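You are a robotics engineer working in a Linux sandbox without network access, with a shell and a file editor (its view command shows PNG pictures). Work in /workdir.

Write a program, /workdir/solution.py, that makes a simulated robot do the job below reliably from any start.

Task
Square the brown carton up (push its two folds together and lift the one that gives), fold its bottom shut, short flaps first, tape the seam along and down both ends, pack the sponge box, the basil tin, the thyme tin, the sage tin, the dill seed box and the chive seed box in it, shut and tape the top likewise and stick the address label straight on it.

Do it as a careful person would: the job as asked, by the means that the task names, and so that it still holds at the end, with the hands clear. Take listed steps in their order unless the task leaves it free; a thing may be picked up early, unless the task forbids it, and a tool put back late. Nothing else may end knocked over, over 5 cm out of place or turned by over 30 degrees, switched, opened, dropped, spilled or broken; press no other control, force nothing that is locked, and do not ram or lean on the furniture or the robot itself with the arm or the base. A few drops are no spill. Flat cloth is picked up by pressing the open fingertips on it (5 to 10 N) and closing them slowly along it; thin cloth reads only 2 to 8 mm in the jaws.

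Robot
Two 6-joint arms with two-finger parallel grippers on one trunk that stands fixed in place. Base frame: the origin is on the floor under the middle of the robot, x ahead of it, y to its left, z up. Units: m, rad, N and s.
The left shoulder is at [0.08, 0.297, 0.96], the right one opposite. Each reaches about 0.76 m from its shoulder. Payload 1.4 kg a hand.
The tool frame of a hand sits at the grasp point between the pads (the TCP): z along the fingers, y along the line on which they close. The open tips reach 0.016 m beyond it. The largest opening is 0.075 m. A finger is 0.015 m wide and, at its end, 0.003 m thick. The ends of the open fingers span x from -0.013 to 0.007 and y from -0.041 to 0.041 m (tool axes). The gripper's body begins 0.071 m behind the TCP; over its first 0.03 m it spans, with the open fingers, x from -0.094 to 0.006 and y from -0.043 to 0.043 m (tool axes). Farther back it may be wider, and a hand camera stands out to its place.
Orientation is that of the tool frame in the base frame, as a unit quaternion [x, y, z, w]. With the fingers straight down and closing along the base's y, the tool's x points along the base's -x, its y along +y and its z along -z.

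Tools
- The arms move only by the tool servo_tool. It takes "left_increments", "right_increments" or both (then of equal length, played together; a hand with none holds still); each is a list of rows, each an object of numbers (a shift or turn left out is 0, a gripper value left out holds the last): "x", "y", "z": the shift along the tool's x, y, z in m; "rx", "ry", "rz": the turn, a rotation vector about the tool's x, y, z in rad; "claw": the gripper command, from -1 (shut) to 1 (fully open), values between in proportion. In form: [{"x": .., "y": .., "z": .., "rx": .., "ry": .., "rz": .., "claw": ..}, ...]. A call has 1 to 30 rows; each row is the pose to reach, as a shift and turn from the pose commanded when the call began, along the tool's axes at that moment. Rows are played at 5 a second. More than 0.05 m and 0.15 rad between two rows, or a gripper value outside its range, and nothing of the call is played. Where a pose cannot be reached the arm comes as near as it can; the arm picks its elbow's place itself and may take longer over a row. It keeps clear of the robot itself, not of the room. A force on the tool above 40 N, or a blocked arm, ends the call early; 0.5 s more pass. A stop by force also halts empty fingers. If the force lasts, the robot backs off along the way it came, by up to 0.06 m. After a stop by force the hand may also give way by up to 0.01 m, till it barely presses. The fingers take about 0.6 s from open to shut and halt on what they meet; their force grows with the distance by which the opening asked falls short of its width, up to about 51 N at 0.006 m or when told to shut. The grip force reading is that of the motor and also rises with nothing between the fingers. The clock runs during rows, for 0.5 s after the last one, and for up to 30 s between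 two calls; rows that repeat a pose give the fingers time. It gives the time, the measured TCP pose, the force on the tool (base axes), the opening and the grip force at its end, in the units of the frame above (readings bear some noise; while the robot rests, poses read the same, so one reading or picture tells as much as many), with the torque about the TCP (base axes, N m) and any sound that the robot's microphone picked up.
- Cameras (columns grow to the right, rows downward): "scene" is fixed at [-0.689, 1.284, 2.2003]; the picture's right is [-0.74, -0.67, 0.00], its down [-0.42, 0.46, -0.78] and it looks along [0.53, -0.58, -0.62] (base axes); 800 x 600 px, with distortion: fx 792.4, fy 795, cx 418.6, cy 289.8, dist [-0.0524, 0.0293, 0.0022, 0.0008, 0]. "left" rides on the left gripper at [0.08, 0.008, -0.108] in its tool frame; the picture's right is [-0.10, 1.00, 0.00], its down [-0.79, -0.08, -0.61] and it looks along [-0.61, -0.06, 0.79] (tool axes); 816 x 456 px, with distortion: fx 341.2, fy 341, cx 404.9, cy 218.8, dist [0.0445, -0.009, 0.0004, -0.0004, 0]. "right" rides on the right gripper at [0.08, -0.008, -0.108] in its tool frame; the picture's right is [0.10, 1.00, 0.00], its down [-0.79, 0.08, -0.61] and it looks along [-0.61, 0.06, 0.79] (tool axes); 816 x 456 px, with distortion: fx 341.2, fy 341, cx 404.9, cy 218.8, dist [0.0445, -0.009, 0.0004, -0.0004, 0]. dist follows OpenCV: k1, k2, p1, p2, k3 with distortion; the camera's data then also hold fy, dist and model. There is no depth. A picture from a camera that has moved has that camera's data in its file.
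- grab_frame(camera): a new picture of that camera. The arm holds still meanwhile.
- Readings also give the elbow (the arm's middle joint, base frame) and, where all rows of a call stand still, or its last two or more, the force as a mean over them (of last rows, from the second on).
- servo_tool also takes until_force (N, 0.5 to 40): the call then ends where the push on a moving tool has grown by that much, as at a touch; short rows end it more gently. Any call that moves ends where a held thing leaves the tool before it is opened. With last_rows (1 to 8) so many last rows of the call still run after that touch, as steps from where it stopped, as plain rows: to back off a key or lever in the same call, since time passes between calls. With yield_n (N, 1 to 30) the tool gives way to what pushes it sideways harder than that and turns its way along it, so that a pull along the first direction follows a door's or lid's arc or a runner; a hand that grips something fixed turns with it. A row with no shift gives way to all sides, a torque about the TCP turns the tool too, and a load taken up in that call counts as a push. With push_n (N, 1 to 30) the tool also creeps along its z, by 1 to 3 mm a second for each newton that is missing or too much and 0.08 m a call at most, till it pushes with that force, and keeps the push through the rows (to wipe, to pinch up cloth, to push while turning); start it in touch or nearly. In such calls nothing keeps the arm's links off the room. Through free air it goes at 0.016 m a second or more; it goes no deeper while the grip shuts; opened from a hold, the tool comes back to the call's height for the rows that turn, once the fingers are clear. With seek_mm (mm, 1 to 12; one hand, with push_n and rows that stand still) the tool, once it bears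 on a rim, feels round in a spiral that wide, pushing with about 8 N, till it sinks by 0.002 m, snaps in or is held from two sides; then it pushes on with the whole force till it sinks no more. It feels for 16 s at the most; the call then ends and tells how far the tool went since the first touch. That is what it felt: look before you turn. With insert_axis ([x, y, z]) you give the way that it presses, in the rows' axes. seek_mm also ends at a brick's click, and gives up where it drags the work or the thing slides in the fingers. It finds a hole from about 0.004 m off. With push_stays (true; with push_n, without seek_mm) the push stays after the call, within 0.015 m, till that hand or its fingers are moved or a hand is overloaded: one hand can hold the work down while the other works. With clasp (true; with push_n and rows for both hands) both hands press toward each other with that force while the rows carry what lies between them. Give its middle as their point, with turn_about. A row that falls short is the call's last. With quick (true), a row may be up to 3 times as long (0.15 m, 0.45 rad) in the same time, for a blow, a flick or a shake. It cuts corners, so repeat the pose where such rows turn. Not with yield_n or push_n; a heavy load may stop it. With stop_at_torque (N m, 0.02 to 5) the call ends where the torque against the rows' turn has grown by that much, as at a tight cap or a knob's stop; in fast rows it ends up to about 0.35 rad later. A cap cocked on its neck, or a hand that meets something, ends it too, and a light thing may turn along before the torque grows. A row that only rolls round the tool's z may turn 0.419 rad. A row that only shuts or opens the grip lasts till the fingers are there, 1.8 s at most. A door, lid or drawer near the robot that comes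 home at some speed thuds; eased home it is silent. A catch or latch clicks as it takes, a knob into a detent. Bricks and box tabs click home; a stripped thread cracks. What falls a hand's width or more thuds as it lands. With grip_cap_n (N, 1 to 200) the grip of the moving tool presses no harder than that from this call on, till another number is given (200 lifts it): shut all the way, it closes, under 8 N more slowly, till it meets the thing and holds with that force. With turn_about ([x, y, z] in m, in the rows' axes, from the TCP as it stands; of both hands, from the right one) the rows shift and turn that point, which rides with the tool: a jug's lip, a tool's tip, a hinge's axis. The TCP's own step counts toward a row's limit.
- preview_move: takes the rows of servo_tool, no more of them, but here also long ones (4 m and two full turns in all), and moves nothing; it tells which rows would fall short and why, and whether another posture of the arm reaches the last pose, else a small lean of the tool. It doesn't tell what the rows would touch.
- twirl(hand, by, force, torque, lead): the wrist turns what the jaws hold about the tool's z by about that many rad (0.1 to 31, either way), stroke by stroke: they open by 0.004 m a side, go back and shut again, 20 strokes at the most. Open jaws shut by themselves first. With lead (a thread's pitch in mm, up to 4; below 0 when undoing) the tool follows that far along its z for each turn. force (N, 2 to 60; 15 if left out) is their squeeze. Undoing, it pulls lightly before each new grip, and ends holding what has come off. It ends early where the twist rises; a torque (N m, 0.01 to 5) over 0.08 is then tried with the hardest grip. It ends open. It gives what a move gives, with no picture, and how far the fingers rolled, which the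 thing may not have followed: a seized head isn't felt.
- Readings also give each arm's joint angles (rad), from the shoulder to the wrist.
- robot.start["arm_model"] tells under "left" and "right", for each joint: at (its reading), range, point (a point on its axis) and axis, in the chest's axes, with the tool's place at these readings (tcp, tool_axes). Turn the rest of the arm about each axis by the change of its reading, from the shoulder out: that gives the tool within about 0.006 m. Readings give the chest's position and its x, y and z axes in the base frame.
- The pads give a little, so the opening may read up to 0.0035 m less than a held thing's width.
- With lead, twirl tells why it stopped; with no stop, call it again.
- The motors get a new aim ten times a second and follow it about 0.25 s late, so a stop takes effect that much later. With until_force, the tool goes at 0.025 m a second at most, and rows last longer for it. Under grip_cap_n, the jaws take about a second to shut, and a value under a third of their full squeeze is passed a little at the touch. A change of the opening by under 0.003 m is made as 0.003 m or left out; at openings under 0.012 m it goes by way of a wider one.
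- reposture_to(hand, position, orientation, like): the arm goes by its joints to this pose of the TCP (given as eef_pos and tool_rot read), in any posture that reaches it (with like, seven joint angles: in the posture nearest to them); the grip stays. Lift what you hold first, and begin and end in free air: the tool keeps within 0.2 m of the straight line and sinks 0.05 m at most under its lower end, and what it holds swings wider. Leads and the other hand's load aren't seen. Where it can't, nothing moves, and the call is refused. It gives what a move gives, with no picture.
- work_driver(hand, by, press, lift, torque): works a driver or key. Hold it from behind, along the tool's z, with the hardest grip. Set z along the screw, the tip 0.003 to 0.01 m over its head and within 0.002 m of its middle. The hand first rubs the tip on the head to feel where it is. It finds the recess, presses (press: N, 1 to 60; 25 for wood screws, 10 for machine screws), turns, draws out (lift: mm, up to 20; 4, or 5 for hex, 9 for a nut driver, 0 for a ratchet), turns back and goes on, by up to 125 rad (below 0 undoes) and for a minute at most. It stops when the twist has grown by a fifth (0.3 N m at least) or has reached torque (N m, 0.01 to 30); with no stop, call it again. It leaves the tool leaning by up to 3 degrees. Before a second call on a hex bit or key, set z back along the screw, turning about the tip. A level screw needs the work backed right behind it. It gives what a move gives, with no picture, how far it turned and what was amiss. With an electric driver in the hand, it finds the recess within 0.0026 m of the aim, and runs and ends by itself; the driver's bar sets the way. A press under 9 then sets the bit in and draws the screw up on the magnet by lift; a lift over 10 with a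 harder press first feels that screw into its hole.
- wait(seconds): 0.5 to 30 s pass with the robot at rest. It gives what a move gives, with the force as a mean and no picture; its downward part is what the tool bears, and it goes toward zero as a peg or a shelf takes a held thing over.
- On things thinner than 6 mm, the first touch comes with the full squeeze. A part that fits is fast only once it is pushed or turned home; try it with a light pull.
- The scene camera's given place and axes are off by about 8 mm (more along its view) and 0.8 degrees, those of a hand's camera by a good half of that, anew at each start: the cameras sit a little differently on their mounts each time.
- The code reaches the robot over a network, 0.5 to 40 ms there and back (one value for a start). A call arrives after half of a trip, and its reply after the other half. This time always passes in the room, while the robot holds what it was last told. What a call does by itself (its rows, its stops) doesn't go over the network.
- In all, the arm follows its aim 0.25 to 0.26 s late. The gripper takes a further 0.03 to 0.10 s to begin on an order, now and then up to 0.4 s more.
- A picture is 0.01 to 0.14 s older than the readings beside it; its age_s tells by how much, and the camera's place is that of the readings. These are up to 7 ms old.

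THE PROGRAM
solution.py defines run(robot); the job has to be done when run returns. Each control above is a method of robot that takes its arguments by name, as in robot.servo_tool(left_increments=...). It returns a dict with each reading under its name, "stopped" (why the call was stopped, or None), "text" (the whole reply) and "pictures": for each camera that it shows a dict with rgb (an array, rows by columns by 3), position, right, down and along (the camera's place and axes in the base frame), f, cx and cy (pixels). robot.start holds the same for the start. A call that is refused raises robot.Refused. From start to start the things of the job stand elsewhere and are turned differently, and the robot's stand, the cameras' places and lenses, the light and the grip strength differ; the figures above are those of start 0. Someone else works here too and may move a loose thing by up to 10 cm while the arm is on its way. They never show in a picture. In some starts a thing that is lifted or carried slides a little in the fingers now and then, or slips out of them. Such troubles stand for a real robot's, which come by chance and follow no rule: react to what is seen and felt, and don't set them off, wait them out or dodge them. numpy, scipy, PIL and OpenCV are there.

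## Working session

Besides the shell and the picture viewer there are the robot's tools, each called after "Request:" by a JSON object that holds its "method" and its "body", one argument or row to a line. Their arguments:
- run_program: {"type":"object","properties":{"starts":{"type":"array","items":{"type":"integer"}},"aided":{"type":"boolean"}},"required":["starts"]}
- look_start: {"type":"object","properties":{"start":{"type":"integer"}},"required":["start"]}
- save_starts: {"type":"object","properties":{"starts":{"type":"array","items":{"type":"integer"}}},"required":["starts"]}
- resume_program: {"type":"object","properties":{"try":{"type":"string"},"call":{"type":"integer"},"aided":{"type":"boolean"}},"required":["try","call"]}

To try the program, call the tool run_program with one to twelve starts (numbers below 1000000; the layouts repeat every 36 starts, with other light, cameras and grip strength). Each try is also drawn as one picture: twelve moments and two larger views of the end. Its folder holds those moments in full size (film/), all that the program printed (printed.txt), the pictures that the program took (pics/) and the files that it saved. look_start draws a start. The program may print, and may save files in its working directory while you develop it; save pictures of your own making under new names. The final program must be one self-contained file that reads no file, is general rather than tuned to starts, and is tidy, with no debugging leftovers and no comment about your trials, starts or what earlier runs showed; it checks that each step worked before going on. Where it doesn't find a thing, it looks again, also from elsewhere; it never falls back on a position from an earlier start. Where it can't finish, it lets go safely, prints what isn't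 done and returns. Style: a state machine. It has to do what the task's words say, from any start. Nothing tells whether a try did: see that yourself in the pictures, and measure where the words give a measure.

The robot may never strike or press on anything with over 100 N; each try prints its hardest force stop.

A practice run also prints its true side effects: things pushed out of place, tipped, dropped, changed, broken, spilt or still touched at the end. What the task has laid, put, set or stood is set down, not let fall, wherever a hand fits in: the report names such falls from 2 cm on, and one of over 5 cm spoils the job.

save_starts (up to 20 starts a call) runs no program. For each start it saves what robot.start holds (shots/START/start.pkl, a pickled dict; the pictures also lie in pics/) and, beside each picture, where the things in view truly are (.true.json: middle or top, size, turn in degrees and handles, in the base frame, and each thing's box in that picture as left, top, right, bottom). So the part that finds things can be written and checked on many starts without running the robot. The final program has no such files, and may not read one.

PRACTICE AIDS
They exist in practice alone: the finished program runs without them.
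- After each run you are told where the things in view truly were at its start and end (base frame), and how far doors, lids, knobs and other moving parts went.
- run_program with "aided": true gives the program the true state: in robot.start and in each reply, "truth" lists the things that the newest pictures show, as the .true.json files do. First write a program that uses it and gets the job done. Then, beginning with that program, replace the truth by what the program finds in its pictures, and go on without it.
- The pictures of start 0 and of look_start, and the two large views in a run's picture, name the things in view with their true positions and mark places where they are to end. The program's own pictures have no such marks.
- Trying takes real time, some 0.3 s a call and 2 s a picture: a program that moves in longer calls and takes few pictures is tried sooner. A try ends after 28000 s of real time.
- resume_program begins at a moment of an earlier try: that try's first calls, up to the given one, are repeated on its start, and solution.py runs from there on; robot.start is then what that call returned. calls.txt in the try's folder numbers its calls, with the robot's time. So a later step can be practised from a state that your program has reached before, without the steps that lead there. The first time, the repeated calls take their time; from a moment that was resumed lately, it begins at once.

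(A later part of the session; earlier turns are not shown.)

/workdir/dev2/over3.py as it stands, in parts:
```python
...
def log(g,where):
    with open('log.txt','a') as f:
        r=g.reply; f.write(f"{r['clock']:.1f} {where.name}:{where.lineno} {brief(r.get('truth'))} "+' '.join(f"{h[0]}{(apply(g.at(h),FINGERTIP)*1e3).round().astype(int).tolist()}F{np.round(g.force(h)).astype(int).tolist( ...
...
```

Request:
{"method": "run_program", "body": {
  "starts": [1,4,6,8],
  "aided": true
}}

```text
start 1: the program ran to its end; ended at 617 s after 280 calls; force stops 7, the hardest at 48 N; side effects: none; picture: runs/098_start1/film.png
truly, at the start (base frame, m): brown carton middle [0.417, 0.022, 0.742], turned -104.0 degrees; sponge box middle [0.384, 0.276, 0.77], turned 89.0 degrees; brown carton inside top [0.373, 0.032, 0.818], turned -104.0 degrees; basil tin middle [0.56, 0.362, 0.765], turned 78.0 degrees; thyme tin middle [0.472, 0.368, 0.765], turned 86.0 degrees; sage tin middle [0.384, 0.373, 0.765], turned 94.0 degrees; dill seed box middle [0.555, 0.265, 0.761], turned 83.0 degrees; chive seed box middle [0.473, 0.27, 0.761], turned 86.0 degrees; brown carton back bottom flap middle [0.294, -0.102, 0.751], turned to 0.0 degrees (shut 90.0, open 0.0); brown carton front bottom flap middle [0.33, 0.043, 0.742], turned to 0.0 degrees (shut 90.0, open 0.0); brown carton left bottom flap middle [0.343, 0.076, 0.748], turned to 0.0 degrees (shut 90.0, open 0.0); brown carton back wall middle [0.381, -0.124, 0.751], turned to 178.0 degrees (shut 90.0, open 0.0); brown carton left wall middle [0.425, 0.056, 0.748], turned to 2.0 degrees (shut 90.0, open 0.0); brown carton back top flap middle [0.467, -0.145, 0.751], turned to 0.0 degrees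 (shut 90.0, open 0.0); brown carton front top flap middle [0.503, 0.0, 0.742], turned to 0.0 degrees (shut 90.0, open 0.0); brown carton left top flap middle [0.508, 0.035, 0.748], turned to 0.0 degrees (shut 90.0, open 0.0)
truly, at the end (base frame, m): brown carton middle [0.422, -0.016, 0.742], turned -95.0 degrees; sponge box middle [0.384, 0.276, 0.77], turned 89.0 degrees; brown carton inside top [0.378, -0.012, 0.818], turned -95.0 degrees; basil tin middle [0.56, 0.362, 0.765], turned 78.0 degrees; thyme tin middle [0.472, 0.368, 0.765], turned 86.0 degrees; sage tin middle [0.384, 0.373, 0.765], turned 94.0 degrees; dill seed box middle [0.555, 0.265, 0.761], turned 83.0 degrees; chive seed box middle [0.473, 0.27, 0.761], turned 86.0 degrees; address label middle [0.442, -0.482, 0.824], turned -88.0 degrees; green tape gun middle [0.442, -0.345, 0.778], turned 2.0 degrees; brown carton right bottom flap middle [0.321, -0.187, 0.77], turned to -0.1 degrees (shut 90.0, open 0.0); brown carton back bottom flap middle [0.321, -0.146, 0.802], turned to 0.1 degrees (shut 90.0, open 0.0); brown carton right wall middle [0.405, -0.196, 0.77], turned to 21.9 degrees (shut 90.0, open 0.0); brown carton back wall middle [0.409, -0.154, 0.802], turned to 158.1 degrees (shut 90.0, open 0.0); tape board middle [0.445, -0.414, 0.744], turned -88.0 degrees; label feeder middle [0.468, -0.481, 0.786], turned -88.0 degrees
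truly, parts that move: brown carton back bottom flap turns from 90 (shut) to 0 (open) degrees: 0 at the start, 0 to 0.1 on the way, 0.1 at the end; brown carton front bottom flap turns from 90 (shut) to 0 (open) degrees: 0 at the start, 0 to 1.1 on the way, 1 at the end; brown carton left bottom flap turns from 90 (shut) to 0 (open) degrees: 0 at the start, 0 to 0.1 on the way, 0.1 at the end; brown carton back wall turns from 90 (shut) to 0 (open) degrees: 178 at the start, 108.3 to 178 on the way, 158.1 at the end; brown carton left wall turns from 90 (shut) to 0 (open) degrees: 2 at the start, 2 to 71.7 on the way, 21.9 at the end; brown carton back top flap turns from 90 (shut) to 0 (open) degrees: 0 at the start, -0.4 to 0 on the way, -0.4 at the end; brown carton front top flap turns from 90 (shut) to 0 (open) degrees: 0 at the start, 0 to 0.9 on the way, 0.9 at the end; brown carton left top flap turns from 90 (shut) to 0 (open) degrees: 0 at the start, 0 to 0.1 on the way, 0.1 at the end
SURVEY 0; SQUARE 157; Trying to square the carton up: stopped in row 11 (left hand): the force on the tool passed its limit at 40 N (the readings are from after the stop); the commanded pose is now the measured one.
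  at 225 [('square', 1883), ('open_up', 1918), ('move', 404), ('play', 2344)]
Trying to square the carton up: stopped in row 19 (left hand): the force on the tool passed its limit at 40 N (the readings are from after the stop); the commanded pose is now the measured one.
  at 286 [('square', 1883), ('open_up', 1918), ('move', 404), ('play', 2344)]
Trying to square the carton up: stopped in row 23 (left hand): the force on the tool passed its limit at 45 N (the readings are from after the stop); the commanded pose is now the measured one.
  at 347 [('square', 1883), ('open_up', 1918), ('move', 404), ('play', 2344)]
Trying to square the carton up: stopped in row 9 (right hand): the force on the tool passed its limit at 48 N (the readings are from after the stop); the commanded pose is now the measured one.
  at 465 [('square', 1883), ('open_up', 1903), ('work', 1763), ('move', 404), ('play', 2344)]
Trying to square the carton up: stopped in row 9 (right hand): the force on the tool passed its limit at 46 N (the readings are from after the stop); the commanded pose is now the measured one.
  at 505 [('square', 1883), ('open_up', 1903), ('work', 1763), ('move', 404), ('play', 2344)]
Trying to square the carton up: stopped in row 9 (right hand): the force on the tool passed its limit at 48 N (the readings are from after the stop); the commanded pose is now the measured one.
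  at 547 [('square', 1883), ('open_up', 1903), ('work', 1763), ('move', 404), ('play', 2344)]
Trying to square the carton up: stopped in row 9 (right hand): the force on the tool passed its limit at 48 N (the readings are from after the stop); the commanded pose is now the measured one.
  at 587 [('square', 1883), ('open_up', 1903), ('work', 1763), ('move', 404), ('play', 2344)]
END SQUARE 616 cpu 236

start 4: the program crashed; ended at 1321 s after 484 calls; force stops 1, the hardest at 40 N; side effects: none; picture: runs/098_start4/film.png
truly, at the start (base frame, m): brown carton middle [0.435, 0.112, 0.742], turned -74.0 degrees; sponge box middle [0.45, 0.359, 0.77], turned 88.0 degrees; brown carton inside top [0.392, 0.1, 0.818], turned -74.0 degrees; basil tin middle [0.626, 0.444, 0.765], turned 78.0 degrees; thyme tin middle [0.539, 0.45, 0.765], turned 86.0 degrees; sage tin middle [0.451, 0.456, 0.765], turned 94.0 degrees; dill seed box middle [0.622, 0.347, 0.761], turned 83.0 degrees; chive seed box middle [0.54, 0.353, 0.761], turned 86.0 degrees; address label middle [0.489, -0.423, 0.824], turned -78.0 degrees; brown carton back bottom flap middle [0.39, -0.056, 0.751], turned to 0.0 degrees (shut 90.0, open 0.0); brown carton front bottom flap middle [0.349, 0.088, 0.742], turned to 0.0 degrees (shut 90.0, open 0.0); brown carton left bottom flap middle [0.343, 0.123, 0.748], turned to 0.0 degrees (shut 90.0, open 0.0); brown carton back wall middle [0.476, -0.032, 0.751], turned to 178.0 degrees (shut 90.0, open 0.0); brown carton left wall middle [0.425, 0.146, 0.748], turned to 2.0 degrees (shut 90.0, open 0.0); brown carton back top flap middle [0.561, -0.008, 0.751], turned to 0.0 degrees (shut 90.0, open 0.0); brown carton front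 top flap middle [0.52, 0.136, 0.742], turned to 0.0 degrees (shut 90.0, open 0.0)
truly, at the end (base frame, m): brown carton middle [0.433, 0.026, 0.792], turned -96.0 degrees; sponge box middle [0.45, 0.359, 0.77], turned 88.0 degrees; brown carton inside top [0.357, 0.034, 0.748], turned -96.0 degrees; basil tin middle [0.626, 0.444, 0.765], turned 78.0 degrees; thyme tin middle [0.539, 0.45, 0.765], turned 86.0 degrees; sage tin middle [0.451, 0.456, 0.765], turned 94.0 degrees; dill seed box middle [0.622, 0.347, 0.761], turned 83.0 degrees; chive seed box middle [0.54, 0.353, 0.761], turned 86.0 degrees; address label middle [0.489, -0.424, 0.824], turned -78.0 degrees; goods board middle [0.535, 0.4, 0.744], turned 86.0 degrees; green tape gun middle [0.337, -0.344, 0.778], turned 62.0 degrees; brown carton right top flap middle [0.345, -0.08, 0.877], turned to 0.8 degrees (shut 90.0, open 0.0); tape board middle [0.479, -0.356, 0.744], turned -78.0 degrees; label feeder middle [0.514, -0.418, 0.786], turned -78.0 degrees; brown carton left top flap middle [0.367, 0.142, 0.877], turned to -0.2 degrees (shut 90.0, open 0.0); brown carton left wall middle [0.367, 0.142, 0.792], turned to 87.5 degrees (shut 90.0, open 0.0)
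truly, parts that move: brown carton back bottom flap turns from 90 (shut) to 0 (open) degrees: 0 at the start, -9.5 to 90.5 on the way, 90.2 at the end; brown carton front bottom flap turns from 90 (shut) to 0 (open) degrees: 0 at the start, -11.1 to 90.4 on the way, 90.3 at the end; brown carton left bottom flap turns from 90 (shut) to 0 (open) degrees: 0 at the start, -0.8 to 154.7 on the way, 89.9 at the end; brown carton back wall turns from 90 (shut) to 0 (open) degrees: 178 at the start, 45 to 178 on the way, 92.5 at the end; brown carton left wall turns from 90 (shut) to 0 (open) degrees: 2 at the start, 2 to 87.5 on the way, 87.5 at the end; brown carton back top flap turns from 90 (shut) to 0 (open) degrees: 0 at the start, -1.1 to 1.6 on the way, 1.2 at the end; brown carton front top flap turns from 90 (shut) to 0 (open) degrees: 0 at the start, -1.2 to 1 on the way, -1.2 at the end; brown carton left top flap turns from 90 (shut) to 0 (open) degrees: 0 at the start, -0.4 to 0 on the way, -0.2 at the end
SURVEY 0; SQUARE 156; Trying to square the carton up: stopped in row 16 (left hand): the force on the tool passed its limit at 40 N (the readings are from after the stop); the commanded pose is now the measured one.
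  at 254 [('square', 1883), ('open_up', 1918), ('move', 404), ('play', 2344)]
STAND 683; FOLD_SHORT 745; FOLD_LONG 867; TAPE 943; CHECK_TAPE 1141; TURN 1190; PACK 1272; Traceback (most recent call last):
  File "<frozen runpy>", line 203, in _run_module_as_main
  File "<frozen runpy>", line 88, in _run_code
  File "solution.py", line 2462, in run
    job.carry_out(); job.until=(); job.leave(); print('END',job.state.name,round(job.rig.reply['clock']),'cpu',round(time.process_time()))
    ~~~~~~~~~~~~~^^
  File "solution.py", line 1710, in carry_out
    self.state = getattr(self, self.state.name.lower())()
                 ~~~~~~~~~~~~~~~~~~~~~~~~~~~~~~~~~~~~~~^^
  File "solution.py", line 2451, in f
    return getattr(Job,name)(s)
           ~~~~~~~~~~~~~~~~~^^^
  File "solution.py", line 2199, in pack
    self.eyes.find_wares(waiting)
    ~~~~~~~~~~~~~~~~~~~~^^^^^^^^^
  File "solution.py", line 2428, in f
    s.count+=1; pickle.dump(dict(kind=kind,clock=g.reply['clock'],views=[frozen(v) for v in views],truth=g.truth,fresh=list(g.fresh),carton=plain(b.carton),gun=b.gun,station=b.station,tray=b.tray,at={h:g.at(h) for h in HANDS},errors=g.errors,args=[getattr(v,'name',v) if not isinstance(v,dict) else list(v) for v in a],**before),open('look%03d_%s.pkl'%(s.count,kind),'wb'))
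                ~~~~~~~~~~~^^^^^^^^^^^^^^^^^^^^^^^^^^^^^^^^^^^^^^^^^^^^^^^^^^^^^^^^^^^^^^^^^^^^^^^^^^^^^^^^^^^^^^^^^^^^^^^^^^^^^^^^^^^^^^^^^^^^^^^^^^^^^^^^^^^^^^^^^^^^^^^^^^^^^^^^^^^^^^^^^^^^^^^^^^^^^^^^^^^^^^^^^^^^^^^^^^^^^^^^^^^^^^^^^^^^^^^^^^^^^^^^^^^^^^^^^^^^^^^^^^^^^^^^^^^^^^^^^^^^^^^^^^^^^^^^^^^^^^^^^^^^^^^^^^^^^^^^^^^^^^^^^^^^^^^^^^^^^^^^^^^^^^^^^^^^^^^^^^^^^^^^^^
_pickle.PicklingError: Can't pickle <class '<run_path>.Ware'>: import of module '<run_path>' failed

start 6: the program ran to its end; ended at 626 s after 282 calls; force stops 7, the hardest at 52 N; side effects: none; picture: runs/098_start6/film.png
truly, at the start (base frame, m): brown carton middle [0.433, 0.125, 0.742], turned -88.0 degrees; sponge box middle [0.555, 0.354, 0.77], turned -162.0 degrees; brown carton inside top [0.389, 0.123, 0.818], turned -88.0 degrees; basil tin middle [0.415, 0.49, 0.765], turned -172.0 degrees; thyme tin middle [0.439, 0.406, 0.765], turned -164.0 degrees; sage tin middle [0.463, 0.321, 0.765], turned -156.0 degrees; dill seed box middle [0.508, 0.519, 0.761], turned -167.0 degrees; chive seed box middle [0.53, 0.44, 0.761], turned -164.0 degrees; address label middle [0.459, -0.379, 0.824], turned -87.0 degrees; brown carton back bottom flap middle [0.351, -0.029, 0.751], turned to 0.0 degrees (shut 90.0, open 0.0); brown carton front bottom flap middle [0.345, 0.121, 0.742], turned to 0.0 degrees (shut 90.0, open 0.0); brown carton back wall middle [0.44, -0.025, 0.751], turned to 178.0 degrees (shut 90.0, open 0.0); brown carton left bottom flap middle [0.347, 0.156, 0.748], turned to 0.0 degrees (shut 90.0, open 0.0); goods board middle [0.487, 0.42, 0.744], turned -164.0 degrees; brown carton left wall middle [0.432, 0.16, 0.748], turned to 2.0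 degrees (shut 90.0, open 0.0); brown carton back top flap middle [0.529, -0.021, 0.751], turned to 0.0 degrees (shut 90.0, open 0.0)
truly, at the end (base frame, m): brown carton middle [0.456, 0.023, 0.742], turned -72.0 degrees; sponge box middle [0.555, 0.354, 0.77], turned -162.0 degrees; brown carton inside top [0.413, 0.009, 0.818], turned -72.0 degrees; basil tin middle [0.415, 0.49, 0.765], turned -172.0 degrees; thyme tin middle [0.439, 0.406, 0.765], turned -164.0 degrees; sage tin middle [0.463, 0.321, 0.765], turned -156.0 degrees; dill seed box middle [0.508, 0.519, 0.761], turned -167.0 degrees; chive seed box middle [0.53, 0.44, 0.761], turned -164.0 degrees; address label middle [0.459, -0.379, 0.824], turned -87.0 degrees; label feeder middle [0.485, -0.378, 0.786], turned -87.0 degrees; tape board middle [0.461, -0.311, 0.744], turned -87.0 degrees; brown carton back bottom flap middle [0.414, -0.134, 0.809], turned to 0.0 degrees (shut 90.0, open 0.0); brown carton right bottom flap middle [0.432, -0.173, 0.774], turned to -0.2 degrees (shut 90.0, open 0.0); green tape gun middle [0.533, -0.261, 0.778], turned -4.0 degrees; goods board middle [0.487, 0.42, 0.744], turned -164.0 degrees; brown carton back wall middle [0.499, -0.106, 0.809], turned to 154.8 degrees (shut 90.0, open 0.0)
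truly, parts that move: brown carton back bottom flap turns from 90 (shut) to 0 (open) degrees: 0 at the start, 0 to 0 on the way, 0 at the end; brown carton front bottom flap turns from 90 (shut) to 0 (open) degrees: 0 at the start, 0 to 0.3 on the way, 0.2 at the end; brown carton back wall turns from 90 (shut) to 0 (open) degrees: 178 at the start, 136.3 to 178 on the way, 154.8 at the end; brown carton left bottom flap turns from 90 (shut) to 0 (open) degrees: 0 at the start, 0 to 0 on the way, 0 at the end; brown carton left wall turns from 90 (shut) to 0 (open) degrees: 2 at the start, 2 to 43.7 on the way, 25.2 at the end; brown carton back top flap turns from 90 (shut) to 0 (open) degrees: 0 at the start, 0 to 0 on the way, 0 at the end; brown carton left top flap turns from 90 (shut) to 0 (open) degrees: 0 at the start, 0 to 0 on the way, 0 at the end; brown carton front top flap turns from 90 (shut) to 0 (open) degrees: 0 at the start, 0 to 0.1 on the way, 0 at the end
SURVEY 0; SQUARE 155; Trying to square the carton up: stopped in row 11 (left hand): the force on the tool passed its limit at 45 N (the readings are from after the stop); the commanded pose is now the measured one.
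  at 223 [('square', 1883), ('open_up', 1918), ('move', 404), ('play', 2344)]
Trying to square the carton up: stopped in row 16 (left hand): the force on the tool passed its limit at 45 N (the readings are from after the stop); the commanded pose is now the measured one.
  at 285 [('square', 1883), ('open_up', 1918), ('move', 404), ('play', 2344)]
Trying to square the carton up: stopped in row 17 (left hand): the force on the tool passed its limit at 46 N (the readings are from after the stop); the commanded pose is now the measured one.
  at 342 [('square', 1883), ('open_up', 1918), ('move', 404), ('play', 2344)]
Trying to square the carton up: stopped in row 5 (right hand): the force on the tool passed its limit at 52 N (the readings are from after the stop); the commanded pose is now the measured one.
  at 457 [('square', 1883), ('open_up', 1903), ('work', 1763), ('move', 404), ('play', 2344)]
Trying to square the carton up: stopped in row 8 (right hand): the force on the tool passed its limit at 43 N (the readings are from after the stop); the commanded pose is now the measured one.
  at 499 [('square', 1883), ('open_up', 1903), ('work', 1763), ('move', 404), ('play', 2344)]
Trying to square the carton up: stopped in row 8 (right hand): the force on the tool passed its limit at 49 N (the readings are from after the stop); the commanded pose is now the measured one.
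  at 542 [('square', 1883), ('open_up', 1903), ('work', 1763), ('move', 404), ('play', 2344)]
Trying to square the carton up: stopped in row 8 (right hand): the force on the tool passed its limit at 47 N (the readings are from after the stop); the commanded pose is now the measured one.
  at 595 [('square', 1883), ('open_up', 1903), ('work', 1763), ('move', 404), ('play', 2344)]
END SQUARE 626 cpu 242

start 8: the program crashed; ended at 1088 s after 426 calls; force stops 2, the hardest at 40 N; side effects: none; picture: runs/098_start8/film.png
truly, at the start (base frame, m): brown carton middle [0.419, 0.025, 0.742], turned -106.0 degrees; sponge box middle [0.544, 0.351, 0.77], turned -97.0 degrees; brown carton inside top [0.376, 0.037, 0.818], turned -106.0 degrees; basil tin middle [0.36, 0.283, 0.765], turned -107.0 degrees; thyme tin middle [0.447, 0.269, 0.765], turned -99.0 degrees; sage tin middle [0.534, 0.255, 0.765], turned -91.0 degrees; dill seed box middle [0.374, 0.379, 0.761], turned -102.0 degrees; chive seed box middle [0.455, 0.366, 0.761], turned -100.0 degrees; address label middle [0.493, -0.498, 0.824], turned -94.0 degrees; brown carton back bottom flap middle [0.292, -0.094, 0.751], turned to 0.0 degrees (shut 90.0, open 0.0); brown carton front bottom flap middle [0.333, 0.05, 0.742], turned to 0.0 degrees (shut 90.0, open 0.0); brown carton left bottom flap middle [0.347, 0.082, 0.748], turned to 0.0 degrees (shut 90.0, open 0.0); goods board middle [0.455, 0.318, 0.744], turned -99.0 degrees; brown carton back wall middle [0.377, -0.119, 0.751], turned to 178.0 degrees (shut 90.0, open 0.0); brown carton left wall middle [0.429, 0.059, 0.748], turned to 2.0 degrees (shut 90.0, open 0.0); brown carton back top flap middle [0.462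, -0.144, 0.751], turned to 0.0 degrees (shut 90.0, open 0.0)
truly, at the end (base frame, m): brown carton middle [0.433, 0.027, 0.792], turned -95.0 degrees; sponge box middle [0.544, 0.351, 0.77], turned -97.0 degrees; basil tin middle [0.36, 0.283, 0.765], turned -107.0 degrees; thyme tin middle [0.447, 0.269, 0.765], turned -99.0 degrees; sage tin middle [0.534, 0.255, 0.765], turned -91.0 degrees; dill seed box middle [0.374, 0.379, 0.761], turned -102.0 degrees; chive seed box middle [0.455, 0.366, 0.761], turned -100.0 degrees; address label middle [0.493, -0.498, 0.824], turned -94.0 degrees; goods board middle [0.455, 0.318, 0.744], turned -99.0 degrees; brown carton left top flap middle [0.366, 0.143, 0.877], turned to -0.2 degrees (shut 90.0, open 0.0); brown carton left wall middle [0.366, 0.143, 0.792], turned to 87.5 degrees (shut 90.0, open 0.0); green tape gun middle [0.37, -0.379, 0.778], turned 45.0 degrees; brown carton right top flap middle [0.346, -0.08, 0.877], turned to 0.4 degrees (shut 90.0, open 0.0); brown carton front top flap middle [0.434, 0.027, 0.881], turned to -1.3 degrees (shut 90.0, open 0.0); tape board middle [0.503, -0.43, 0.744], turned -94.0 degrees; brown carton back top flap middle [0.28, 0.035, 0.881], turned to 1.3 degrees (shut 90.0, open 0.0)
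truly, parts that move: brown carton back bottom flap turns from 90 (shut) to 0 (open) degrees: 0 at the start, -9.2 to 90.5 on the way, 90.2 at the end; brown carton front bottom flap turns from 90 (shut) to 0 (open) degrees: 0 at the start, -9.1 to 90.4 on the way, 90.1 at the end; brown carton left bottom flap turns from 90 (shut) to 0 (open) degrees: 0 at the start, 0 to 154.9 on the way, 90 at the end; brown carton back wall turns from 90 (shut) to 0 (open) degrees: 178 at the start, 45 to 178 on the way, 92.5 at the end; brown carton left wall turns from 90 (shut) to 0 (open) degrees: 2 at the start, 2 to 87.5 on the way, 87.5 at the end; brown carton back top flap turns from 90 (shut) to 0 (open) degrees: 0 at the start, 0 to 2.1 on the way, 1.3 at the end; brown carton left top flap turns from 90 (shut) to 0 (open) degrees: 0 at the start, -0.6 to 0 on the way, -0.2 at the end; brown carton front top flap turns from 90 (shut) to 0 (open) degrees: 0 at the start, -1.3 to 1.8 on the way, -1.3 at the end
SURVEY 0; SQUARE 158; Trying to square the carton up: stopped in row 17 (left hand): the force on the tool passed its limit at 40 N (the readings are from after the stop); the commanded pose is now the measured one.
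  at 256 [('square', 1883), ('open_up', 1918), ('move', 404), ('play', 2344)]
Trying to square the carton up: stopped in row 19 (left hand): the force on the tool passed its limit at 40 N (the readings are from after the stop); the commanded pose is now the measured one.
  at 315 [('square', 1883), ('open_up', 1918), ('move', 404), ('play', 2344)]
STAND 460; FOLD_SHORT 505; FOLD_LONG 626; TAPE 698; CHECK_TAPE 906; TURN 953; PACK 1030; Traceback (most recent call last):
  File "<frozen runpy>", line 203, in _run_module_as_main
  File "<frozen runpy>", line 88, in _run_code
  File "solution.py", line 2462, in run
    job.carry_out(); job.until=(); job.leave(); print('END',job.state.name,round(job.rig.reply['clock']),'cpu',round(time.process_time()))
    ~~~~~~~~~~~~~^^
  File "solution.py", line 1710, in carry_out
    self.state = getattr(self, self.state.name.lower())()
                 ~~~~~~~~~~~~~~~~~~~~~~~~~~~~~~~~~~~~~~^^
  File "solution.py", line 2451, in f
    return getattr(Job,name)(s)
           ~~~~~~~~~~~~~~~~~^^^
  File "solution.py", line 2199, in pack
    self.eyes.find_wares(waiting)
    ~~~~~~~~~~~~~~~~~~~~^^^^^^^^^
  File "solution.py", line 2428, in f
    s.count+=1; pickle.dump(dict(kind=kind,clock=g.reply['clock'],views=[frozen(v) for v in views],truth=g.truth,fresh=list(g.fresh),carton=plain(b.carton),gun=b.gun,station=b.station,tray=b.tray,at={h:g.at(h) for h in HANDS},errors=g.errors,args=[getattr(v,'name',v) if not isinstance(v,dict) else list(v) for v in a],**before),open('look%03d_%s.pkl'%(s.count,kind),'wb'))
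                ~~~~~~~~~~~^^^^^^^^^^^^^^^^^^^^^^^^^^^^^^^^^^^^^^^^^^^^^^^^^^^^^^^^^^^^^^^^^^^^^^^^^^^^^^^^^^^^^^^^^^^^^^^^^^^^^^^^^^^^^^^^^^^^^^^^^^^^^^^^^^^^^^^^^^^^^^^^^^^^^^^^^^^^^^^^^^^^^^^^^^^^^^^^^^^^^^^^^^^^^^^^^^^^^^^^^^^^^^^^^^^^^^^^^^^^^^^^^^^^^^^^^^^^^^^^^^^^^^^^^^^^^^^^^^^^^^^^^^^^^^^^^^^^^^^^^^^^^^^^^^^^^^^^^^^^^^^^^^^^^^^^^^^^^^^^^^^^^^^^^^^^^^^^^^^^^^^^^^
_pickle.PicklingError: Can't pickle <class '<run_path>.Ware'>: import of module '<run_path>' failed
```

```bash
cd /workdir; sed -i 's/args=\[getattr(v,.name.,v) if not isinstance(v,dict) else list(v) for v in a\]/args=[v.name if isinstance(v,Ware) else v if isinstance(v,np.ndarray) else None for v in a]/' dev2/over3.py; cat > dev2/lg.sh <<'EOF'
#!/bin/bash
# dev2/lg.sh RUNDIRPREFIX [from] [to] : compact log
cat /workdir/runs/$1*/log.txt | awk -v a=${2:-0} -v b=${3:-1e9} '$1>=a && $1<=b' | sed 's/|label \[[^]]*\] -\?[0-9]* [0-9]* //; s/ [a-z][BT]-\?[01]\b//g; s/, /,/g; s/|carton /|c/; s/|gun \[[^]]*\] -\?[0-9]* [0-9]* //; s/ (the readings.*//; s/: the force on the tool passed its limit at//' | cut -c1-${4:-220}
EOF
dev2/lg.sh 098_start1 165 235; echo; dev2/lg.sh 098_start6 190 226; echo;  dev2/lg.sh 091_start19 180 240
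```

```text
192.1 look:1314 bW178 lW2 l[341,96,891]F[0,0,1]w75 r[335,-330,967]F[-1,0,0]w75
196.3 look:1314 bW178 lW2 l[341,96,891]F[-1,1,2]w75 r[308,-180,891]F[0,1,2]w75
196.3 # carton n2 share 0.65 cpu 3 TUBE [0.413 0.021] yaw -14 open 2 [ 0. -0. -0.  0.] dz 0 vs guess [1,-2,0] ERR [-4,-2,0]  2 [0. 0. 0. 0.] 
204.2 open_up:1902 lW2 rW2 |c[0.417,0.022,0.742] -104 0 l[433,143,792]F[-5,1,0]w0 r[308,-180,891]F[0,1,2]w75
207.6 open_up:1902 bW178 lW2 rW2 |c[0.417,0.022,0.742] -104 0 l[433,143,792]F[-4,0,1]w0 r[337,-243,796]F[0,0,-2]w0
207.6 # confirm n2 share 0.00 cpu 2  
211.8 open_up:1903 bW178 lW2 rW2 |c[0.417,0.022,0.742] -104 0 l[431,145,742]F[4,1,8]w0 r[336,-245,741]F[-3,-1,14]w0
213.4 open_up:1910 bW178 lW2 rW2 |c[0.417,0.022,0.742] -104 0 l[430,143,743]F[5,4,5]w0 r[342,-234,748]F[-3,0,1]w0
215.2 open_up:1911 bW178 lW2 rW2 |c[0.418,0.024,0.742] -104 0 l[428,132,743]F[1,6,6]w0 r[343,-227,747]F[1,-3,-1]w0
216.7 open_up:1913 bW178 lW2 rW2 |c[0.418,0.024,0.742] -104 0 l[428,132,742]F[0,10,5]w0 r[344,-226,748]F[1,-6,0]w0
219.5 break_open:1934 bW174 lW6 rW6 |c[0.419,0.024,0.742] -104 0 l[426,129,743]F[2,17,5]w0 r[348,-223,758]F[-2,-16,-2]w0
222.1 break_open:1937 bW154 lW26 rW26 |c[0.42,0.023,0.742] -104 0 l[427,129,743]F[1,16,2]w0 r[351,-210,809]F[-5,-16,2]w0
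224.7 open_up:1918 bW127 lW53 rW53 |c[0.413,0.001,0.745] -105 2 l[427,114,744]F[1,1,1]w0 r[352,-188,872]F[0,-3,2]w0 STOP stopped in row 11 (left hand) 40 N
224.7 # TROUBLE stopped in row 11 (left hand) 40 N
226.9 back_off:534 bW166 lW14 rW14 |c[0.414,0.017,0.742] -105 0 l[428,153,750]F[4,1,-3]w0 r[352,-187,872]F[0,0,1]w0
228.2 back_off:534 bW166 lW14 rW14 |c[0.414,0.017,0.742] -105 0 l[445,172,779]F[2,0,-2]w0 r[352,-187,872]F[-1,-1,0]w0
230.4 back_off:534 bW166 lW14 rW14 |c[0.414,0.017,0.742] -105 0 l[445,172,779]F[2,-1,-2]w0 r[352,-187,911]F[-2,0,-2]w0
231.8 back_off:534 bW166 lW14 |c[0.414,0.017,0.742] -105 0 l[445,172,779]F[2,-1,-2]w0 r[352,-186,950]F[0,0,-2]w0

193.5 look:1314 bW178 lW2 |c[0.433,0.125,0.742] -88 0 l[358,186,889]F[0,0,3]w75 r[365,-91,891]F[0,-1,3]w75
193.5 # carton n2 share 0.57 cpu 3 TUBE [0.428 0.126] yaw 2 open 2 [-0. -0. -0.  0.] dz 3 vs guess [-2,1,0] ERR [-5,1,0]  2 [0. 0. 0. 0.] 
201.4 open_up:1902 lW2 rW2 |c[0.433,0.125,0.742] -88 0 l[414,249,790]F[-5,0,1]w0 r[364,-92,891]F[0,0,2]w75
205.8 open_up:1902 bW178 lW2 rW2 |c[0.433,0.125,0.742] -88 0 l[415,249,790]F[-3,0,1]w0 r[431,-148,797]F[1,0,1]w0
205.8 # confirm n2 share 0.00 cpu 2  
209.9 open_up:1903 bW178 lW2 rW2 |c[0.433,0.125,0.742] -88 0 l[412,252,742]F[-4,1,9]w0 r[428,-149,741]F[-3,-3,8]w0
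211.5 open_up:1910 bW178 lW2 rW2 |c[0.433,0.125,0.742] -88 0 l[414,240,743]F[-3,0,2]w0 r[428,-140,748]F[2,0,1]w0
213.2 open_up:1911 bW178 lW2 rW2 |c[0.433,0.128,0.742] -88 0 l[413,236,742]F[2,4,4]w0 r[429,-132,748]F[2,-2,0]w0
214.8 open_up:1913 bW178 lW2 rW2 |c[0.434,0.128,0.742] -87 0 l[413,235,743]F[4,10,6]w0 r[430,-130,748]F[2,-7,0]w0
217.5 break_open:1934 bW175 lW5 rW5 |c[0.435,0.128,0.742] -87 0 l[412,233,743]F[-3,16,6]w0 r[433,-126,756]F[0,-16,-2]w0
220.1 break_open:1937 bW154 lW26 rW26 |c[0.435,0.128,0.742] -87 0 l[413,233,743]F[-2,16,4]w0 r[432,-113,808]F[4,-17,4]w0
222.8 open_up:1918 bW136 lW44 rW44 |c[0.433,0.119,0.749] -88 4 l[412,230,742]F[-1,3,7]w0 r[428,-91,872]F[-1,-4,2]w0 STOP stopped in row 11 (left hand) 45 N
222.8 # TROUBLE stopped in row 11 (left hand) 45 N
224.9 back_off:534 bW170 lW10 rW10 |c[0.433,0.135,0.742] -89 0 l[411,257,772]F[1,0,-2]w0 r[427,-89,873]F[-2,-1,1]w0

191.2 look:1091 lW2 l[372,61,891]F[0,0,1]w75 r[331,-326,964]F[0,0,0]w75
195.9 look:1091 bW178 lW2 l[372,61,891]F[0,1,1]w75 r[359,-216,889]F[-2,2,1]w75
199.6 drag:1458 lW2 rW2 |c[0.444,-0.004,0.742] -94 0 l[440,71,789]F[-5,2,2]w0 r[359,-216,889]F[-1,1,0]w75
204.0 drag:1458 bW178 lW2 rW2 |c[0.444,-0.004,0.742] -94 0 l[441,70,789]F[-3,0,1]w0 r[427,-108,793]F[-4,-2,1]w0
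206.1 drag:1459 bW178 lW2 |c[0.443,-0.004,0.742] -94 0 l[436,76,746]F[0,0,6]w0 r[424,-112,750]F[-4,-2,10]w0
207.8 drag:1460 bW178 lW2 |c[0.441,0.009,0.742] -92 0 l[432,93,746]F[4,-2,4]w0 r[427,-94,750]F[-4,-4,8]w0
209.0 drag:1463 bW178 lW2 |c[0.441,0.009,0.742] -92 0 l[430,93,785]F[1,0,-4]w0 r[429,-88,790]F[1,0,-2]w0
214.7 look:1091 bW178 lW2 |c[0.441,0.009,0.742] -92 0 l[370,81,890]F[2,0,-3]w75 r[430,-87,790]F[-1,0,-1]w0
219.3 look:1091 bW178 lW2 |c[0.441,0.009,0.742] -92 0 l[370,81,890]F[2,1,-2]w75 r[366,-197,888]F[-2,2,1]w75
223.0 open_up:1470 lW2 rW2 |c[0.441,0.009,0.742] -92 0 l[436,132,792]F[-5,2,0]w0 r[366,-197,888]F[-1,3,2]w75
230.8 open_up:1470 bW178 lW2 rW2 |c[0.441,0.009,0.742] -92 0 l[436,132,792]F[-2,1,1]w0 r[422,-265,797]F[-1,0,2]w0
233.5 open_up:1471 bW178 lW2 rW2 |c[0.441,0.009,0.742] -92 0 l[433,136,739]F[0,0,3]w0 r[419,-266,739]F[-2,-1,2]w0
234.7 open_up:1478 bW178 lW2 rW2 |c[0.441,0.009,0.742] -92 0 l[432,134,738]F[-4,6,6]w0 r[421,-257,744]F[0,-1,-3]w0
237.0 open_up:1480 bW178 lW2 rW2 |c[0.442,0.012,0.742] -92 0 l[433,121,739]F[0,6,5]w0 r[422,-246,747]F[0,-6,-1]w0
239.8 break_open:1501 bW174 lW6 rW6 |c[0.443,0.012,0.742] -92 0 l[433,117,740]F[-4,18,4]w0 r[425,-241,758]F[3,-15,0]w0
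```

```bash
cd /workdir; dev2/lg.sh 098_start4 254 690 170 | grep -v "look:\|back_off\|confirm" | awk 'NR<=44'; echo ...; grep "#" runs/098_start4/log.txt | awk '$1>680' | grep -v "STATE\|confirm" | cut -c1-200
```

```text
279.1 # carton n4 share 0.61 cpu 7 TUBE [0.469 0.082] yaw -2 open 19 [-0. -0. -0. -0.] dz -1 vs guess [1,77,-1] ERR [-6,-1,0]  19 [0. 0. 0. 0.] 
279.1 # STATE square 1
285.7 # carton n2 share 0.53 cpu 3 TUBE [0.471 0.082] yaw -2 open 20 [-0. -0. -0. -0.] dz -2 vs guess [2,1,0] ERR [-4,0,0]  19 [0. 0. 0. 0.] 
293.2 open_up:1902 lW19 |c[0.475,0.082,0.742] -92 0 l[466,205,792]F[-4,1,1]w0 r[361,-104,915]F[1,1,0]w75
298.4 open_up:1902 bW161 lW19 rW19 |c[0.475,0.082,0.742] -92 0 l[466,205,792]F[-2,0,1]w0 r[453,-192,798]F[-6,-3,1]w0
302.4 open_up:1903 bW161 lW19 rW19 |c[0.475,0.082,0.742] -92 0 l[461,207,740]F[-4,0,5]w0 r[450,-191,740]F[3,0,3]w0
304.9 open_up:1910 bW161 lW19 rW19 |c[0.475,0.082,0.742] -92 0 l[464,196,743]F[-1,0,1]w0 r[453,-173,793]F[-3,-1,0]w0
306.7 open_up:1911 bW161 lW19 rW19 |c[0.475,0.082,0.742] -92 0 l[465,192,741]F[-2,5,3]w0 r[453,-168,793]F[3,-3,1]w0
308.2 open_up:1913 bW160 lW20 rW20 |c[0.475,0.083,0.742] -92 0 l[464,191,741]F[-4,6,1]w0 r[454,-166,794]F[-4,-8,2]w0
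313.8 open_up:1918 bW116 lW64 rW64 |c[0.472,-0.013,0.745] -94 2 l[463,95,740]F[2,15,13]w0 r[452,-185,887]F[1,-1,-2]w0
316.0 open_up:1924 bW102 lW78 rW78 |c[0.471,-0.014,0.742] -94 0 l[463,95,740]F[0,14,13]w0 r[452,-157,888]F[0,-3,9]w0
319.9 open_up:1925 bW153 rW27 |c[0.471,0.016,0.742] -92 0 l[469,315,942]F[-7,-2,-2]w0 r[451,-160,883]F[0,1,2]w0
326.3 open_up:1926 bW155 lW25 rW25 |c[0.47,0.026,0.742] -92 0 l[470,315,942]F[-4,-1,-1]w0 r[454,-22,812]F[-4,-2,2]w0
331.8 open_up:1927 bW154 rW26 |c[0.47,0.026,0.742] -92 0 l[470,315,942]F[-3,0,-1]w0 r[453,-218,930]F[4,1,0]w0
331.8 # STATE square 2
354.2 # carton n4 share 0.57 cpu 14 TUBE [0.464 0.026] yaw -1 open 26 [-0. -0. -0. -0.] dz -1 vs guess [-5,64,0] ERR [-6,0,1]  26 [0. 0. 0. 0.] 
360.1 open_up:1902 bW154 lW26 |c[0.47,0.026,0.742] -92 0 l[456,149,792]F[-4,0,0]w0 r[360,-137,977]F[1,0,0]w75
364.2 open_up:1902 lW26 rW26 |c[0.47,0.026,0.742] -92 0 l[457,149,792]F[-4,1,1]w0 r[444,-247,798]F[-1,0,3]w0
369.9 open_up:1903 lW4 rW4 |c[0.474,0.049,0.742] -92 0 l[454,150,746]F[-2,4,14]w0 r[452,-249,748]F[-2,2,12]w0
373.5 open_up:1910 lW4 rW4 |c[0.475,0.041,0.742] -92 0 l[455,141,748]F[-5,2,3]w0 r[449,-223,817]F[-5,-1,1]w0
375.1 open_up:1911 bW176 lW4 rW4 |c[0.476,0.035,0.742] -92 0 l[457,126,750]F[-2,0,1]w0 r[451,-204,819]F[-5,0,0]w0
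376.6 open_up:1913 bW176 lW4 rW4 |c[0.476,0.035,0.742] -92 0 l[458,115,754]F[0,1,1]w0 r[449,-194,817]F[1,0,-1]w0
381.0 open_up:1918 lW2 rW2 |c[0.475,0.022,0.743] -90 1 l[447,49,751]F[2,9,14]w0 r[472,-203,891]F[-6,1,-1]w0
383.1 open_up:1924 bW178 lW2 rW2 |c[0.475,0.022,0.743] -90 1 l[447,49,751]F[1,10,15]w0 r[470,-181,881]F[0,0,1]w0
387.1 open_up:1925 bW176 rW4 |c[0.46,0.028,0.742] -89 0 l[387,286,940]F[0,0,-3]w0 r[470,-181,881]F[-1,-1,0]w0
393.5 open_up:1926 bW176 lW4 rW4 |c[0.46,0.028,0.742] -89 0 l[388,286,940]F[1,0,-1]w0 r[445,-46,812]F[1,0,2]w0
399.1 open_up:1927 bW176 rW4 |c[0.46,0.028,0.742] -89 0 l[388,286,940]F[1,0,-1]w0 r[480,-239,931]F[-6,1,-1]w0
399.1 # STATE square 3
415.8 # carton n4 share 0.62 cpu 8 TUBE [0.452 0.028] yaw 2 open 5 [-0. -0. -0. -0.] dz 1 vs guess [10,87,-8] ERR [-8,0,1]  4 [0. 0. 0. 0.] 
421.4 drag:1890 bW176 lW4 |c[0.46,0.028,0.742] -89 0 l[439,100,789]F[-5,0,1]w0 r[355,-143,950]F[3,-1,-1]w75
425.0 drag:1890 bW176 lW4 |c[0.46,0.028,0.742] -89 0 l[440,101,789]F[0,0,0]w0 r[446,-76,794]F[-5,-1,2]w0
428.3 drag:1891 bW178 lW2 |c[0.46,0.028,0.743] -89 1 l[437,103,748]F[1,1,8]w0 r[444,-79,754]F[0,-2,10]w0
432.3 drag:1893 bW178 lW2 |c[0.495,0.115,0.742] -100 0 l[489,194,747]F[-6,-2,5]w0 r[458,13,751]F[-4,-4,10]w0
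433.4 drag:1895 bW178 lW2 |c[0.495,0.115,0.742] -100 0 l[492,195,784]F[0,0,-2]w0 r[460,17,790]F[0,0,-4]w0
442.1 # carton n2 share 0.62 cpu 4 TUBE [0.49  0.115] yaw -10 open 3 [-0. -0. -0. -0.] dz -1 vs guess [2,-5,0] ERR [-5,-1,0]  2 [0. 0. 0. 0.] 
450.2 open_up:1902 lW2 rW2 |c[0.495,0.115,0.742] -100 0 l[502,239,791]F[-6,-1,0]w0 r[392,-86,894]F[1,0,0]w75
455.5 open_up:1902 bW178 lW2 rW2 |c[0.495,0.115,0.742] -100 0 l[502,239,791]F[-4,0,1]w0 r[433,-152,800]F[-3,-1,2]w0
459.7 open_up:1903 bW178 lW2 rW2 |c[0.495,0.115,0.742] -100 0 l[501,240,740]F[-3,1,2]w0 r[429,-155,741]F[0,0,1]w0
461.2 open_up:1910 bW178 lW2 rW2 |c[0.495,0.115,0.742] -100 0 l[500,231,740]F[5,2,-1]w0 r[434,-144,749]F[-4,-2,2]w0
463.2 open_up:1911 bW178 lW2 rW2 |c[0.496,0.117,0.742] -100 0 l[499,225,740]F[1,4,2]w0 r[436,-137,749]F[1,-2,-1]w0
464.7 open_up:1913 bW178 lW2 rW2 |c[0.496,0.117,0.742] -100 0 l[498,224,740]F[-1,6,2]w0 r[437,-135,748]F[2,-7,0]w0
467.7 break_open:1934 bW174 lW6 rW6 |c[0.497,0.117,0.742] -100 0 l[497,221,741]F[-2,16,2]w0 r[442,-131,759]F[-1,-16,-1]w0
470.3 break_open:1937 bW153 lW27 rW27 |c[0.497,0.117,0.743] -99 1 l[497,221,741]F[5,16,1]w0 r[445,-117,811]F[-4,-16,4]w0
474.9 open_up:1918 bW117 lW63 rW63 |c[0.48,0.019,0.746] -102 2 l[485,127,740]F[3,12,10]w0 r[433,-148,887]F[4,-1,1]w0
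...
682.6 # carton n2 share 0.54 cpu 4 TUBE [0.458 0.038] yaw -4 open 87 [-0. -0. -0.  0.] dz -1 vs guess [1, 7, -1] ERR [-3, -2, 0]  87 [0. 0. 0. 0.] 
744.9 # carton n4 share 0.46 cpu 8 BOTTOM_UP [ 0.408 -0.027] yaw 5 open 69 [-2. -2.  6. -2.] dz -1 vs guess [38, 57, -5] ERR [-5, 3, 0]  70 [ 2. -1.  1. -1.] 
788.7 # carton n2 share 0.45 cpu 4 BOTTOM_UP [ 0.403 -0.027] yaw -3 open 79 [-4. -1.  2. -1.] dz 1 vs guess [-5, 1, -8] ERR [-5, 2, 0]  80 [-2. -1. -2. -1.] 
822.3 # carton n2 share 0.48 cpu 4 BOTTOM_UP [ 0.385 -0.096] yaw 12 open 82 [-5. -2.  2. -4.] dz -0 vs guess [4, -7, 2] ERR [1, 1, 0]  82 [-1. -0. -1. -1.] 
867.4 # carton n2 share 0.60 cpu 3 BOTTOM_UP [ 0.383 -0.094] yaw 12 open 87 [-6. 92.  4. 96.] dz -1 vs guess [-2, 3, 0] ERR [-1, 2, 0]  87 [-1. 93. -2. 96.] 
942.7 # carton n2 share 0.52 cpu 4 BOTTOM_UP [ 0.387 -0.093] yaw 13 open 88 [53. 92. 55. 96.] dz 2 vs guess [4, 0, 1] ERR [1, 0, 0]  87 [53. 93. 53. 96.] 
952.2 # gun n1 share 0.63 cpu 1 moved [9, -14, -9] ERR [1, 1, 1] 
954.5 # gun n1 share 0.63 cpu 1 moved [4, -1, -1] ERR [5, 1, 0] 
968.0 # gun n1 share 0.60 cpu 1 moved [-3, -1, 0] ERR [4, 3, 0] 
1003.8 # carton n2 share 0.47 cpu 4 BOTTOM_UP [ 0.409 -0.064] yaw 48 open 88 [53. 92. 54. 96.] dz 2 vs guess [-4, -2, 0] ERR [-1, 1, 0]  87 [53. 93. 53. 96.] 
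1010.3 # gun n1 share 0.73 cpu 1 moved [-4, -1, 0] ERR [0, 3, 0] 
1012.8 # gun n1 share 0.74 cpu 1 moved [0, 0, 0] ERR [0, 3, 0] 
1036.0 # hold n2 share 0.63 cpu 2 [ 1.3  0.7  0.7 -0.2] 
1129.2 # gun n1 share 0.74 cpu 1 moved [0, 0, 0] ERR [1, 3, 1] 
1141.2 # carton n2 share 0.59 cpu 3 BOTTOM_UP [ 0.409 -0.064] yaw 48 open 87 [90. 90. 90. 90.] dz 1 vs guess [1, 0, 0] ERR [-1, 2, 0]  88 [90. 93. 90. 96.] 
1182.1 # carton n2 share 0.54 cpu 4 BOTTOM_UP [ 0.415 -0.029] yaw 2 open 87 [90. 90. 90. 90.] dz 0 vs guess [5, 1, 2] ERR [1, -1, 0]  87 [90. 93. 90. 96.] 
1189.9 # ends n2 share 0.55 cpu 3 BOTTOM_UP [ 0.415 -0.029] yaw 1 open 87 [90. 90. 90. 90.] dz -0 vs guess [-1, 1, 0] ERR [0, 0, -1]  87 [90. 93. 90. 96.] bare False [[0.4, 0.35, 0.43, 0.46, 0.53], [0
1233.5 # carton n2 share 0.50 cpu 4 ON_SIDE [ 0.428 -0.03 ] yaw 4 open 88 [0. 0. 0. 0.] dz 1 vs guess [-2, -1, 2] ERR [-2, 0, 1]  87 [0. 0. 0. 0.] 
1271.7 # carton n2 share 0.46 cpu 5 UPRIGHT [ 0.421 -0.032] yaw 2 open 88 [-3.  2.  5. -1.] dz 0 vs guess [3, -2, -2] ERR [-4, 2, 1]  88 [nan -0.  1.  1.] 
1307.7 # carton n2 share 0.47 cpu 5 UPRIGHT [0.352 0.032] yaw -5 open 88 [-2.  1.  3.  1.] dz 2 vs guess [2, 2, 0] ERR [-5, 1, 1]  88 [-1. -0.  1.  1.] 
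1320.9 # wares n2 share 0.51 cpu 5  
```

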